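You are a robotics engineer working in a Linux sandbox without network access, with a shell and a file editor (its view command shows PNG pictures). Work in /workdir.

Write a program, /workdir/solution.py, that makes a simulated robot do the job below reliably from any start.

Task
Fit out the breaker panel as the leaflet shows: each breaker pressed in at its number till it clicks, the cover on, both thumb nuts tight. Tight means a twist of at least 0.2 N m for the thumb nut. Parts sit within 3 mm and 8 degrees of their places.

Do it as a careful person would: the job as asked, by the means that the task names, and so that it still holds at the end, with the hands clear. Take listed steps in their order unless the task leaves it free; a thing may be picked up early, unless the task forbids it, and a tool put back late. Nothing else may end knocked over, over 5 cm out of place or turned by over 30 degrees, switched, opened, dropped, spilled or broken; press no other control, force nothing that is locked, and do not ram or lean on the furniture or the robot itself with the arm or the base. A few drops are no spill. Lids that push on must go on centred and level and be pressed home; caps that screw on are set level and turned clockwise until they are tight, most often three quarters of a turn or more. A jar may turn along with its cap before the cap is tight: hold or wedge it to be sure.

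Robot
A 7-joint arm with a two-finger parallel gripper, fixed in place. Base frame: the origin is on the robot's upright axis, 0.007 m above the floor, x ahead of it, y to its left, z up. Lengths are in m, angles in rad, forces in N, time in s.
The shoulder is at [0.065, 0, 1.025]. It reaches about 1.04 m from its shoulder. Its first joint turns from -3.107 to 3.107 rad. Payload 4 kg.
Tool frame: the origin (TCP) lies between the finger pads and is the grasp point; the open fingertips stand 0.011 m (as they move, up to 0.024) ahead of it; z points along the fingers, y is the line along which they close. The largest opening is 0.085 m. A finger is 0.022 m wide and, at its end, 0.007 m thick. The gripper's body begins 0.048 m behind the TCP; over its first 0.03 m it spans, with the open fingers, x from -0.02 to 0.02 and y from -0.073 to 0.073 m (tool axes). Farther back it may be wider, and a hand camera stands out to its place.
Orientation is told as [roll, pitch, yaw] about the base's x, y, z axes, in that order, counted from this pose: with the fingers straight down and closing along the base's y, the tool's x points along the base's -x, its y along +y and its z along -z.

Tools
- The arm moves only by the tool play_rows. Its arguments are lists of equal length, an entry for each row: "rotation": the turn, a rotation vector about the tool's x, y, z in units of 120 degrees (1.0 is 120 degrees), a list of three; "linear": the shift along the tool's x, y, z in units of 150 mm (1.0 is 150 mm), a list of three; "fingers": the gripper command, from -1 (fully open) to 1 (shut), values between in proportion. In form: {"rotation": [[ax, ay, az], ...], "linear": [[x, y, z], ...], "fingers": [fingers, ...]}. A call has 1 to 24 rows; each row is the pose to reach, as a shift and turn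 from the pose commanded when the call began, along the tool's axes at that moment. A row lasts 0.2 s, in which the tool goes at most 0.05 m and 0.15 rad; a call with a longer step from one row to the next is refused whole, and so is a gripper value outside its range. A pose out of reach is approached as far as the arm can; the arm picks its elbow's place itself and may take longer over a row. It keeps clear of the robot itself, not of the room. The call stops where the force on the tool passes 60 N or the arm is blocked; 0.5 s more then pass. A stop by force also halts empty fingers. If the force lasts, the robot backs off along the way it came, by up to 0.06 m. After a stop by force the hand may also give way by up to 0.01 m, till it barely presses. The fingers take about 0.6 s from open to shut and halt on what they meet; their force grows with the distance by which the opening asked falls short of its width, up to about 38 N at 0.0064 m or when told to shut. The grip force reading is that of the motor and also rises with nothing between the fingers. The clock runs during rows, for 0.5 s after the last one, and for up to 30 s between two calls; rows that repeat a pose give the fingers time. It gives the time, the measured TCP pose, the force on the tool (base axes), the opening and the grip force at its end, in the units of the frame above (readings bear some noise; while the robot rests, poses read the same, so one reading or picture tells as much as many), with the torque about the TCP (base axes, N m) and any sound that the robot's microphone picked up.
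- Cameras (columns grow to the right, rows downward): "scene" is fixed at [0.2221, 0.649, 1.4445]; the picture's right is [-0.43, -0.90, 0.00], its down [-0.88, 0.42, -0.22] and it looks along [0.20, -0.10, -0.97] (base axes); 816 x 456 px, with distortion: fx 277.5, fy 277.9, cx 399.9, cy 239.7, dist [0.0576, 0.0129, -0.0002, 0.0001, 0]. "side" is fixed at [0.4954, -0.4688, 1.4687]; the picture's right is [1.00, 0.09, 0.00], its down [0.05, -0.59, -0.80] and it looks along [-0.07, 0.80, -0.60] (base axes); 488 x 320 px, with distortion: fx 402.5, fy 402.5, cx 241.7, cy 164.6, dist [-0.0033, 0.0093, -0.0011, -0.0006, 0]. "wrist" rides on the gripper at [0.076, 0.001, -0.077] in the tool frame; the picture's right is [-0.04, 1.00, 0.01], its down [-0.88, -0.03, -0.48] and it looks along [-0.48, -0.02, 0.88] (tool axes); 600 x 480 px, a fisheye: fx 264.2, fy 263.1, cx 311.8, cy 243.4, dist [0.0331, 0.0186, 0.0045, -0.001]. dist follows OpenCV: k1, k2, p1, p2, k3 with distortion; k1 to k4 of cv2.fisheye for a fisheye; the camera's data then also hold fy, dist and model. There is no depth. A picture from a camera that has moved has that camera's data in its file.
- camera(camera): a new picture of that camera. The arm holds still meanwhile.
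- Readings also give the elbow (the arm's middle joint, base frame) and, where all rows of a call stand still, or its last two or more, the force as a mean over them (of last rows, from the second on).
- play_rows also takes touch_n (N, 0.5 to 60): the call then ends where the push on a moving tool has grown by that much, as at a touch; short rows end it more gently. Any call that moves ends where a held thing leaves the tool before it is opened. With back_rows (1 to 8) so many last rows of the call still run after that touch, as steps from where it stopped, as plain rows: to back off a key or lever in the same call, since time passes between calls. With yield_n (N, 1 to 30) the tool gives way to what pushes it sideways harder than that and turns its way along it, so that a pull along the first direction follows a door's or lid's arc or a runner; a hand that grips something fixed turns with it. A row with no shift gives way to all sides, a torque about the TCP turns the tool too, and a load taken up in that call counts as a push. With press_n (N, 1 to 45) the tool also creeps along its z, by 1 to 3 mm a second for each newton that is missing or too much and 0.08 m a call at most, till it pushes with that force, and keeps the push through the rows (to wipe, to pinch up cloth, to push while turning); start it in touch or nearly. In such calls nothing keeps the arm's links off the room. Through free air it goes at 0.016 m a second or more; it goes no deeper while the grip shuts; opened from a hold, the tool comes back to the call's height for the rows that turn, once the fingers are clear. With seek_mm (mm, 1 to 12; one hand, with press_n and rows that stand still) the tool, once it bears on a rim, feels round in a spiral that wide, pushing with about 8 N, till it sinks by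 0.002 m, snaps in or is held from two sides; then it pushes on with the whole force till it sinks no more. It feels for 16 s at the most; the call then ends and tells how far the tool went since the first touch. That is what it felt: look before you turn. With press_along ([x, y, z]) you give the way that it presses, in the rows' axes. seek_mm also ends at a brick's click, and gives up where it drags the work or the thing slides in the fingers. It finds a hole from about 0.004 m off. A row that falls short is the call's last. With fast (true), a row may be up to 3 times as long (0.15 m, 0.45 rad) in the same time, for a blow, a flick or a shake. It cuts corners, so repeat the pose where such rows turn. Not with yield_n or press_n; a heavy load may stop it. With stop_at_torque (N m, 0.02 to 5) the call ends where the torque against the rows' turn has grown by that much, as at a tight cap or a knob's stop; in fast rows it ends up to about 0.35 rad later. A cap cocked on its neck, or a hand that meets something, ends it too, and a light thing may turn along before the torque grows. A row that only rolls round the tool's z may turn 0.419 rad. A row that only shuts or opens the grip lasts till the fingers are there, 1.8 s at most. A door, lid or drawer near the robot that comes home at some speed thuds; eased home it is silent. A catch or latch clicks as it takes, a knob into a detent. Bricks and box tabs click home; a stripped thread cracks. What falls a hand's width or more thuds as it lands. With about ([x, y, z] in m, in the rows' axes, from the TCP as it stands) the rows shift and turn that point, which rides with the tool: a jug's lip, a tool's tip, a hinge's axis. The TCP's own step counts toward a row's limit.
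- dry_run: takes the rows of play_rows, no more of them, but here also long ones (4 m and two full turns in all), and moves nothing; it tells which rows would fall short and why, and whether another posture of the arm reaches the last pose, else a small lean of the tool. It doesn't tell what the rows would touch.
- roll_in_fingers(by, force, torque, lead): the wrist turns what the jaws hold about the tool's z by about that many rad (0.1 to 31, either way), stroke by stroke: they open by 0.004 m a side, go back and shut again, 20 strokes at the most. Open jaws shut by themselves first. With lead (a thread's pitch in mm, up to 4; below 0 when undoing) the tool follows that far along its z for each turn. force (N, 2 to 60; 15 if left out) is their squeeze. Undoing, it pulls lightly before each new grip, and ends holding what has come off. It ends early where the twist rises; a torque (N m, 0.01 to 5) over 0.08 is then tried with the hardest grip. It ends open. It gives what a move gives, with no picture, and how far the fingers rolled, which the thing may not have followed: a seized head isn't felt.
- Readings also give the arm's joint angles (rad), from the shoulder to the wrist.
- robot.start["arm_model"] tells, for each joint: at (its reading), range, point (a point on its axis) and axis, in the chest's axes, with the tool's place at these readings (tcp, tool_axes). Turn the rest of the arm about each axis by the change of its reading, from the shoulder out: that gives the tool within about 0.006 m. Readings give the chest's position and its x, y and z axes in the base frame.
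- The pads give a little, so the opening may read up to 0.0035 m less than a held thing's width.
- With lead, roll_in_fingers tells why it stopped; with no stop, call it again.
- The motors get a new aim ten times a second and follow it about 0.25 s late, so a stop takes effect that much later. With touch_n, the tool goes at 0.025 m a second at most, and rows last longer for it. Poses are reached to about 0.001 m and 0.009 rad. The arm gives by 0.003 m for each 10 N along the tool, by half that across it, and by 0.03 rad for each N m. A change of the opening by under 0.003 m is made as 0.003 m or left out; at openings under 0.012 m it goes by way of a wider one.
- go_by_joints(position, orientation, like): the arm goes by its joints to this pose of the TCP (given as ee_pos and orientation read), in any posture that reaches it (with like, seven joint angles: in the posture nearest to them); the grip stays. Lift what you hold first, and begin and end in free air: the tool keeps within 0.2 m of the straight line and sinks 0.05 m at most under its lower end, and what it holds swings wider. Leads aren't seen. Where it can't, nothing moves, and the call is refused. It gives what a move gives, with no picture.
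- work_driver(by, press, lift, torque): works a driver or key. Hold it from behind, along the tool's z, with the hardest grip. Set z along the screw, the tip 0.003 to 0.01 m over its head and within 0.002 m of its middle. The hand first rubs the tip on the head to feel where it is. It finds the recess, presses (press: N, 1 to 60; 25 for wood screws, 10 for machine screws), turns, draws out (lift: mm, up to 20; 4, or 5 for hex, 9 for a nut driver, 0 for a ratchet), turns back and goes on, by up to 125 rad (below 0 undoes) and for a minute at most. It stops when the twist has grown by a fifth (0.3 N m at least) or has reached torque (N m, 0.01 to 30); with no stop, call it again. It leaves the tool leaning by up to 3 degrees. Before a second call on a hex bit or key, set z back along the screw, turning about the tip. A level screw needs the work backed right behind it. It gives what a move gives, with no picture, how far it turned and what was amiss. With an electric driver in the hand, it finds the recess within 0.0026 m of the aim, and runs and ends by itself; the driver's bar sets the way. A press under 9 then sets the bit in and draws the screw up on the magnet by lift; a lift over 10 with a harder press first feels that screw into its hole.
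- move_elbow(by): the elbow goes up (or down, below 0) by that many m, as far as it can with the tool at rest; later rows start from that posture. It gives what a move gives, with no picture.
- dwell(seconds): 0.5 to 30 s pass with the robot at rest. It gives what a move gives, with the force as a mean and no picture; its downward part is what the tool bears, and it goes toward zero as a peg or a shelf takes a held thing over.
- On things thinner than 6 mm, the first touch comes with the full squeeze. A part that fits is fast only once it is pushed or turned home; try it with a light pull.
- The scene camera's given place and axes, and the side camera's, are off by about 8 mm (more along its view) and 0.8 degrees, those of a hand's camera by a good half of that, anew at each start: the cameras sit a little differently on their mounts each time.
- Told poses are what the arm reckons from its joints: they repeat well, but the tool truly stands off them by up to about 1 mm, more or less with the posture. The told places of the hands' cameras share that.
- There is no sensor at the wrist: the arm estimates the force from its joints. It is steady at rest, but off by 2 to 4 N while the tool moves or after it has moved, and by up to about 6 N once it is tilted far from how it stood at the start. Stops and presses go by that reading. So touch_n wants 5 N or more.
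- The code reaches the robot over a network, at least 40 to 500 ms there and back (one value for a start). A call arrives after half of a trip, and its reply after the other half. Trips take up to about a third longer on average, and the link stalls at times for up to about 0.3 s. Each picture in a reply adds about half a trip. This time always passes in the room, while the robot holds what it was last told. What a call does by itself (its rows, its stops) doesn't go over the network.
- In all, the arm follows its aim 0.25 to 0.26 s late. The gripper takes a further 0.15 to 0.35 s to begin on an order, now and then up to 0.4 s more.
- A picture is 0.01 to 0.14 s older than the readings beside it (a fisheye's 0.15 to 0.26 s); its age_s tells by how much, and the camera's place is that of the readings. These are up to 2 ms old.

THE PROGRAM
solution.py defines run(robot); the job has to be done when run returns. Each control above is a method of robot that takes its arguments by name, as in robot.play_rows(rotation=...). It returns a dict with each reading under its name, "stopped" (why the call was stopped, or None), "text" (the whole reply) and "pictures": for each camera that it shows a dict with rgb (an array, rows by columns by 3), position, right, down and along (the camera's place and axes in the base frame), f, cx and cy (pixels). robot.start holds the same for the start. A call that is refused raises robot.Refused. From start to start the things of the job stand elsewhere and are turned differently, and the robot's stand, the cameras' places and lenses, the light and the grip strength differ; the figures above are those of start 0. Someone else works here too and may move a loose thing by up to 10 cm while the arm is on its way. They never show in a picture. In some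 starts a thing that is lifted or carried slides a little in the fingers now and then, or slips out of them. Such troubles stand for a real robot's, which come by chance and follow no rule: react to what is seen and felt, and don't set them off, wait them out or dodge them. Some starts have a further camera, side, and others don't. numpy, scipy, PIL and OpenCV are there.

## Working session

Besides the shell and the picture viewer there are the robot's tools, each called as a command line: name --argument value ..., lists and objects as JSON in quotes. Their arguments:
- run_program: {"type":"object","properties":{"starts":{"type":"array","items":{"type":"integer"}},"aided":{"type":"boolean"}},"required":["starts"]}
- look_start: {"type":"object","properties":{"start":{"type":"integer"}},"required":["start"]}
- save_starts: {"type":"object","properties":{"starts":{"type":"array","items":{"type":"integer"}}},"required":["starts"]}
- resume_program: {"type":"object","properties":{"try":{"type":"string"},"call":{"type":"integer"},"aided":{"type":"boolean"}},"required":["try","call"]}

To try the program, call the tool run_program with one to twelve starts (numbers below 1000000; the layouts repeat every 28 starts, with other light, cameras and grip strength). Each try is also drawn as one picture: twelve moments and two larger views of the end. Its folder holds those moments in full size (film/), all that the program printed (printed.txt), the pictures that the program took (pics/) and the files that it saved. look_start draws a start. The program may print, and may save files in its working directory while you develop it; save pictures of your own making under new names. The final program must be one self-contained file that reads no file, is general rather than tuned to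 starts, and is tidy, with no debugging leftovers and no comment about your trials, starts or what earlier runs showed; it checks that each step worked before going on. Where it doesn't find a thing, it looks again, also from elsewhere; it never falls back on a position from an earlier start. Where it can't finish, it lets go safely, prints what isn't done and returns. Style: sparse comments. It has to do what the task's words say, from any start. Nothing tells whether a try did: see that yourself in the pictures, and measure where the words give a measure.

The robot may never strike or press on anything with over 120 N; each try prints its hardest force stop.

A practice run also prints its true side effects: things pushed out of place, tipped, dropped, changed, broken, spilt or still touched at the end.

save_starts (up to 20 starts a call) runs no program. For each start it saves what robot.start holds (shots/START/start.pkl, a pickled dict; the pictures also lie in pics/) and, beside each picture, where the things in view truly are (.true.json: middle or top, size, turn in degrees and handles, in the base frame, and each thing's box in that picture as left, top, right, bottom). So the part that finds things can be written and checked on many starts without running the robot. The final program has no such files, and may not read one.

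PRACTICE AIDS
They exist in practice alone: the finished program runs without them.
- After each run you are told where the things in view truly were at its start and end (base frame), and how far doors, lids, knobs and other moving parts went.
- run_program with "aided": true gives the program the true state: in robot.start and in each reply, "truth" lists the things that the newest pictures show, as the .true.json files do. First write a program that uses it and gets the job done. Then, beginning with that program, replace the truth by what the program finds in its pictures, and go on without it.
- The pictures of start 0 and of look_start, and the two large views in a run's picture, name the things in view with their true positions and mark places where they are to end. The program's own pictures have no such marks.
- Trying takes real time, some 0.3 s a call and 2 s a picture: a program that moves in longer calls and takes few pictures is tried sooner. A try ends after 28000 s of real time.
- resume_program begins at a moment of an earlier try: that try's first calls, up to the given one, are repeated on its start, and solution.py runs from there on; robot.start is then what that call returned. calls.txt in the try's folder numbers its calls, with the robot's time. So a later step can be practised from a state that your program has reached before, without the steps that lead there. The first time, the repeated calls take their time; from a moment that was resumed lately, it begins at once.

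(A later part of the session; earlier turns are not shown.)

resume_program --try "034_start105" --call 695 --aided true

```text
start 105: the program ran to its end; ended at 1347 s after 264 calls; force stops 0; side effects: none; picture: runs/039_start105/film.png
truly, at the start (base frame, m): panel cover middle [0.519, -0.338, 0.758], turned -91.0 degrees; forty amp breaker middle [0.494, 0.455, 0.772], turned -24.0 degrees; twenty amp breaker middle [0.356, 0.284, 0.76], turned 131.0 degrees; fifteen amp breaker middle [0.508, 0.341, 0.782], turned -110.0 degrees; thirty amp breaker middle [0.458, 0.255, 0.772], turned -46.0 degrees; twenty amp breaker middle [0.366, 0.421, 0.76], turned 119.0 degrees; thumb nut middle [0.36, -0.205, 0.756], turned 139.0 degrees; thumb nut middle [0.274, -0.36, 0.756], turned 89.0 degrees; leaflet middle [0.688, 0.074, 0.883], turned -92.0 degrees
truly, at the end (base frame, m): panel cover middle [0.47, 0.035, 0.812], turned -92.0 degrees; forty amp breaker middle [0.473, 0.095, 0.792], turned -93.0 degrees; twenty amp breaker middle [0.471, 0.059, 0.792], turned -92.0 degrees; fifteen amp breaker middle [0.47, 0.035, 0.792], turned -92.0 degrees; thirty amp breaker middle [0.469, -0.002, 0.792], turned -92.0 degrees; twenty amp breaker middle [0.468, -0.039, 0.792], turned -92.0 degrees; thumb nut middle [0.494, 0.146, 0.812], turned -149.0 degrees; thumb nut middle [0.485, -0.078, 0.812], turned 2.0 degrees; leaflet middle [0.688, 0.074, 0.883], turned -92.0 degrees
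146, 0.812], 'size': [0.026, 0.026, 0.015], 'yaw': -84.0, 'tilt': 0, 'foot_top_z': [0.804, 0.819]}]
[-102.0] idle -0.14 end 0.89 still [0.45, -0.04, 0.27] dwell [-0.17, -0.12, -0.57] F [0.7, 1.3, -0.3] 
clock: 1039.0
ee_pos: [0.4946, 0.1452, 0.8312]
orientation: [-0.002, 0.0, -1.26]
contact_force: [0.7, 1.3, -0.3]
mean force: [0.61, -0.18, -0.06]
ft_torque: [-0.34, 0.02, -0.57]
opening: 0.026
gripper_force: 77.3
joint angles: [-0.382, 1.321, -1.613, 1.742, 1.316, 1.571, 0.517]
elbow: [0.4318, -0.163, 1.1351]
chest position: [0.0002, 0.0, 1.0248]
chest axes: [[1.0, 0.0, -0.0001], [0.0, 1.0, 0.0], [0.0001, 0.0, 1.0]]
[-117.0] idle -0.14 end 1.22 still [0.09, -0.28, 0.24] dwell [0.44, 0.41, -0.04] F [-0.1, 2.4, -0.4] 
[-132.0] idle 0.1 end 1.56 still [1.03, 0.14, -0.09] dwell [0.61, 0.35, -0.4] F [4.1, 5.3, -0.3] 
[-142.0] idle -0.04 end 1.72 still [0.37, 0.19, 0.25] dwell [0.8, 0.47, 0.83] F [3.7, 2.7, 0.3] 
[-143.0] idle 0.16 end 1.5 still [1.13, 0.4, 0.03] dwell [-0.13, 0.49, 0.88] F [-2.0, -0.1, -0.4] 
[-145.0] idle 0.04 end 1.53 still [0.53, 0.52, -0.08] dwell [0.66, 0.3, -0.29] F [-0.6, 6.9, -0.2] 
[-146.0] idle -0.11 end 1.27 still [0.19, 0.07, 0.17] dwell [0.48, -0.39, 0.48] F [-2.5, 2.8, -0.1] 
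[-147.0] idle -0.08 end 0.35 still [0.65, -0.34, 0.22] dwell [-0.49, -0.41, 0.32] F [2.2, 3.2, -1.9] 
[-148.0] idle 0.1 end 1.11 still [0.68, 0.65, -0.16] dwell [0.46, 0.0, 0.04] F [-3.2, 4.2, 0.4] 
[-149.0] idle 0.08 end 0.97 still [0.14, 0.22, 0.44] dwell [0.28, 0.39, 0.54] F [-1.5, 2.4, 0.2] 
left at [76.0]
[59.0] idle 0.0 end 0.84 still [0.49, -0.1, -0.36] dwell [-0.32, -0.41, -0.26] F [0.8, -1.6, -1.2] 
[41.0] idle 0.16 end 1.15 still [0.74, 0.43, 0.0] dwell [0.56, 0.65, 0.35] F [-0.1, 0.5, 0.7] 
[34.0] idle -0.16 end 1.22 still [0.53, 0.03, 0.16] dwell [0.06, 0.0, 0.25] F [-0.7, -0.3, -0.5] 
[23.0] idle -0.03 end 1.41 still [0.92, 0.2, 0.39] dwell [0.29, 0.17, -0.1] F [-0.4, 3.1, 0.3] 
[9.0] idle 0.23 end 1.74 still [1.0, 0.3, -0.01] dwell [-0.03, 0.19, 0.35] F [-1.1, 0.9, 0.3] 
[7.0] idle 0.09 end 1.77 still [0.87, 0.37, 0.43] dwell [0.44, 0.11, -0.07] F [1.9, -2.8, -0.5] 
[6.0] idle -0.09 end 1.35 still [0.38, -0.1, 0.39] dwell [-0.13, 0.28, 0.55] F [-4.2, -4.4, -0.5] 
[4.0] idle 0.11 end 1.43 still [0.93, 0.89, 0.3] dwell [0.13, -0.21, -0.22] F [2.2, -1.2, 1.2] 
[3.0] idle 0.11 end 1.25 still [0.76, 0.02, 0.46] dwell [0.41, 0.31, 0.41] F [-2.7, -2.6, 2.1] 
[2.0] idle 0.42 end 1.13 still [0.58, 0.37, -0.18] dwell [0.38, -0.27, -0.3] F [3.7, 0.5, 0.1]
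```

```bash
cd /workdir && cp final.py solution.py; cat dbg.py
```

```text
# ---- development logging
import re as _re, time as _time, traceback as _tb
np.set_printoptions(suppress=True, linewidth=200, precision=3)
_J=[None]; _LOG=[]; ATTEMPTS=12
def _log(*a):
    _LOG.append(_re.sub(r' +',' ',_re.sub(r'array|np.float64|[(),\']','',' '.join(map(str,a))))); open('log.txt','w').write('\n'.join(_LOG)+'\n')
def _d(a,b):
    m=inverse(b)@a; return np.r_[m[:3,3]*1e3,turn_of(m[:3,:3])*1e3].round(1)
class _Robot:
    def __init__(s,r): s._r=r; s.start=r.start; s.Refused=r.Refused; s.n=0; s.last={}; s.truth=[]
    def __getattr__(s,k):
        def f(**kw):
            s.n+=1; r=getattr(s._r,k)(**kw)
            if 'clock' in r and 'ee_pos' in r: s.last=r
            if r.get('truth'): s.truth.append((s.n,r['truth']))
            if k!='dry_run' and r.get('stopped') or r.get('heard') or 'out of reach' in r.get('text','') or k=='roll_in_fingers':
                _log(f'   #{s.n} {k}',{q:v for q,v in r.items() if q not in('text','orientation','joint angles','mean force','ft_torque','clock','gripper_force','elbow','chest position','chest axes','pictures','truth',"joints allow a turn about the tool's z of") and v is not None and not q.startswith('stopped in')})
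            return r
        return f
def _wrap(cls,name,after):
    f=getattr(cls,name)
    def g(self,*a,**k):
        j=_J[0]; held=j and j.held; t0=_time.process_time()
        try: r=f(self,*a,**k)
        except Setback as e: _log(f'#{j.arm.robot.n} SETBACK in {name}: {e}'); raise
        o=after(self,r,held,*a)
        dt=_time.process_time()-t0
        if o is not None: _log(f'#{j.arm.robot.n} t{j.arm.robot.last.get("clock",0):.0f} {name}',o,f'({dt:.0f}s)' if dt>4 else '')
        return r
    setattr(cls,name,g)
_S=[0]; _sup=support
def support(*a): _S.append(round(float(_sup(*a)),2)); return _S[-1]
_W=[]
def _w(s,r,h,*a):
    import pickle
    if not _W: _W.append(1); pickle.dump([(t.kind,t.frame,t.scale,[(p.low,p.high) for p in t.shape.parts]) for t in s.others()],open('world.pkl','wb'))
    return [(t.kind,t.centre.round(3).tolist(),round(float(t.frame[2,2]),1)) for t in s.loose+s.leaflet]
_wrap(Job,'measure_panel',lambda s,r,h:(s.panel.frame[:3,3].round(4).tolist(),round(float(np.arctan2(s.panel.frame[1,0],s.panel.frame[0,0])),4),round(float(s.panel.scale),4),_S[-1],_d(s.arm.mount.frame,s.arm.mount.told)))
_wrap(Job,'survey',_w)
_wrap(Job,'close_look',lambda s,r,h,t:(t.kind,_S[-2:],_d(r.frame,t.frame)))
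_wrap(Job,'pick',lambda s,r,h,t,g:r and (s.arm.opening,_S[-1],_d(s.held.frame,inverse(g.frame)),np.round(s.arm.robot.last['joint angles'],1)))
def _p(s,r,h,*a):
    t,r=r; return f"{t.kind} c{r.cost:.1f} w{r.grip.width:.3f} o{r.grip.opening:.3f} {to_polar(t.frame@r.grip.frame).round(2)} -> {r.target and (round(r.target.frame[2,2]),to_polar(r.target.frame@r.grip.frame).round(2))}"
_wrap(Job,'plan',_p)
_wrap(Arm,'allows',lambda s,r,h,p:None if r else to_polar(p[-1]).round(2))
_wrap(Job,'find',lambda s,r,h,f,v,*a:(len(v),[(t.kind,c) for c,t in distinct(f,.4)]))
_wrap(Job,'start_thread',lambda s,r,h,p:(bool(r),_d(s.arm.frame@s.held.frame,p)))
_wrap(Job,'tighten',lambda s,r,h,f,l:(r,_T[-22:],len(_T),_T.clear()))
_T=[]
_wrap(Arm,'roll',lambda s,r,h,j,*a:_T.append(s.twist) if j==0 else None)
_F=[]; _bf=best_fit
def best_fit(*a,**k): _F[:]=_F[-1:]+[_bf(*a,**k)]; return _F[-1]
_wrap(Job,'remeasure',lambda s,r,h,v:([f[0] for f in _F],_d(_F[-1][1].frame,v.tool@h.frame),'' if s.held is h else ('TAKEN',_d(s.held.frame,h.frame))))
_wrap(Job,'confirm',lambda s,r,h,k,o:(k,_F[-1][0],_d(_F[-1][1].frame,s.place_of(o))))
_wrap(Job,'press_again',lambda s,r,h:1)
_wrap(Job,'sight',lambda s,r,h,v,o,*a:_d(r,s.place_of(o)))
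_wrap(Job,'press',lambda s,r,h,p:(r,s.arm.force,_d(s.arm.frame@s.held.frame,p)))
_wrap(Arm,'settle',lambda s,r,h,g:_d(s.frame,g) if h else None)
def run(robot):
    t0=_time.time(); job=_J[0]=Job(_Robot(robot))
    np.save('told.npy',job.arm.mount.told)
    try: job.run()
    except Exception: print(_tb.format_exc()[-700:])
    print('LEFT',[k for k,_ in job.steps],f'{_time.time()-t0:.0f}s')
```

```bash
cd /workdir && for f in runs/02[45]_start*/log.txt; do grep -h " tighten" $f | sed -E "s/.*\[(.*)\] ([0-9]+).*/\2: \1/" | awk -v f=$(echo $f | sed -E 's/.*start([0-9]+).*/\1/') '{printf "%s n%s", f, $1; for(i=NF-15;i<=NF;i++) if(i>1) printf " %d", $i*100; print ""}'; done
```

```text
50 n53: -8 -3 -12 1 -37 17 25 38 35 7 -55 37 39 61 47 63
50 n54: 6 -7 37 49 -27 48 14 18 37 67 -68 49 68 44 55 53
51 n41: -8 -9 -14 2 8 12 14 -11 12 -17 -53 21 37 44 63 68
51 n40: 13 10 16 -4 -4 17 5 0 4 13 48 17 38 42 73 81
52 n41: -3 -3 -10 11 1 2 -3 3 1 -3 -18 53 66 63 76 84
52 n47: 0 4 0 8 -35 46 40 43 45 54 -23 68 55 86 61 87
53 n60: 30 33 43 56 -15 20 28 37 35 24 -41 28 38 46 40 34
53 n53: 21 12 36 45 -43 26 46 34 27 10 -56 47 81 72 84 63
54 n48: -4 -9 -5 2 -41 0 5 59 38 70 -62 33 57 51 48 71
54 n48: -4 -1 -7 -19 -7 46 14 45 43 32 -60 38 28 41 67 68
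55 n47: 36 19 43 49 -32 23 28 60 70 25 -41 78 74 73 61 78
55 n41: 3 -7 -2 -2 -17 32 38 37 39 42 -7 60 59 35 56 57
56 n52: 56 26 38 44 -41 32 31 31 37 68 -50 47 57 42 57 63
56 n50: -3 -11 2 -16 -15 18 19 35 32 37 -52 56 48 76 86 64
57 n43: -3 4 -3 -15 -15 5 22 20 25 34 -42 42 49 39 56 56
57 n42: 0 2 0 -1 -25 2 7 24 9 27 -32 34 47 46 51 68
58 n50: 23 22 21 32 -50 -2 18 35 52 56 -28 23 36 20 34 35
58 n50: -7 -11 -10 20 -50 39 28 40 35 26 -47 43 60 56 56 38
59 n43: 7 2 -2 9 -1 9 8 0 -15 3 -32 49 53 66 81 49
59 n49: 2 -2 14 -33 13 32 24 26 47 44 -42 42 54 56 67 61
60 n40: 5 -15 14 17 -28 13 18 68 55 46 -44 41 55 54 67 56
60 n40: 21 11 10 -2 -12 49 49 24 37 6 -47 65 49 67 85 75
61 n42: 7 0 -1 -7 -7 -10 3 9 -12 -2 -53 41 48 50 59 60
61 n47: 0 -9 -3 8 -16 30 36 33 47 26 -52 33 51 39 64 66
62 n40: 0 2 -13 21 -27 39 36 59 49 56 -13 44 62 73 54 40
62 n39: 14 -16 -7 1 15 28 10 4 9 0 -20 56 45 51 52 51
63 n46: -9 2 -8 -19 -15 -15 -4 4 -18 4 -30 45 36 65 42 70
63 n40: 0 -14 -10 6 -15 3 26 -11 28 26 -47 43 48 56 33 56
64 n47: 2 4 1 -5 16 16 17 -5 27 -12 -13 20 40 56 41 71
64 n42: 8 9 0 -9 13 1 22 -1 7 32 -23 90 87 100 71 97
65 n53: 26 4 32 16 -54 33 24 43 24 64 -34 73 51 63 113 85
65 n42: 11 -4 12 -16 -9 51 15 3 47 59 -36 57 77 88 88 100
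66 n41: -7 -14 -5 -1 8 -9 -8 5 9 -21 -24 39 25 61 54 63
66 n47: -5 3 4 2 -21 33 19 31 48 32 -43 55 56 52 77 49
67 n43: -15 -2 -19 -3 24 25 16 27 53 44 -60 62 65 55 74 76
67 n38: -20 -12 -3 -16 -18 -6 -6 -17 1 4 -11 35 23 44 48 50
68 n47: 15 -12 2 18 -15 23 36 59 64 67 -57 45 56 64 83 64
68 n53: 20 6 35 56 -17 36 46 61 28 59 -46 64 42 40 50 56
69 n38: -11 -18 -12 -10 -16 -15 -22 -14 -13 3 -21 52 47 50 38 56
69 n43: -15 -9 -14 -12 -5 23 0 26 28 11 -40 37 25 33 51 25
70 n42: -2 -2 -7 13 3 -6 6 0 -22 -5 -42 50 22 72 41 65
70 n48: -23 -25 -15 -28 7 34 23 20 20 -12 -67 43 54 71 56 33
71 n41: -14 -5 -9 6 -26 5 37 19 51 50 -41 51 47 66 50 68
71 n41: 4 -6 3 -4 -40 43 43 39 56 54 -37 69 27 54 42 65
72 n52: 39 44 43 53 -30 41 32 21 33 38 -35 47 62 61 67 50
72 n53: 37 44 34 44 -45 31 21 10 22 38 -24 35 43 46 64 47
73 n35: 3 3 -3 -2 15 10 -1 22 10 7 -28 65 31 68 17 76
73 n33: 6 4 1 5 -6 6 0 10 2 1 56 51 26 71 72 48
```

```bash
cd /workdir && md5sum solution.py final.py runs/034_start109/solution.py && python3 -c "import solution; print(callable(solution.run))" && cat runs/034_start*/printed.txt | sort | uniq -c; grep -l slipped runs/034_start*/printed.txt | wc -l
```

```text
43f584c83e5104e0a7e88d8fc959c2d4  solution.py
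43f584c83e5104e0a7e88d8fc959c2d4  final.py
43f584c83e5104e0a7e88d8fc959c2d4  runs/034_start109/solution.py
True
      1 Setback: the 15 A breaker is not in the fingers as it should be.
      1 Setback: the 40 A breaker is not where it was.
      1 Setback: the fingers met something beside the 15 A breaker.
      1 Setback: the fingers met something beside the 20 A breaker.
      9 Setback: the part slipped out of the fingers.
     12 The panel is fitted out.
5
```

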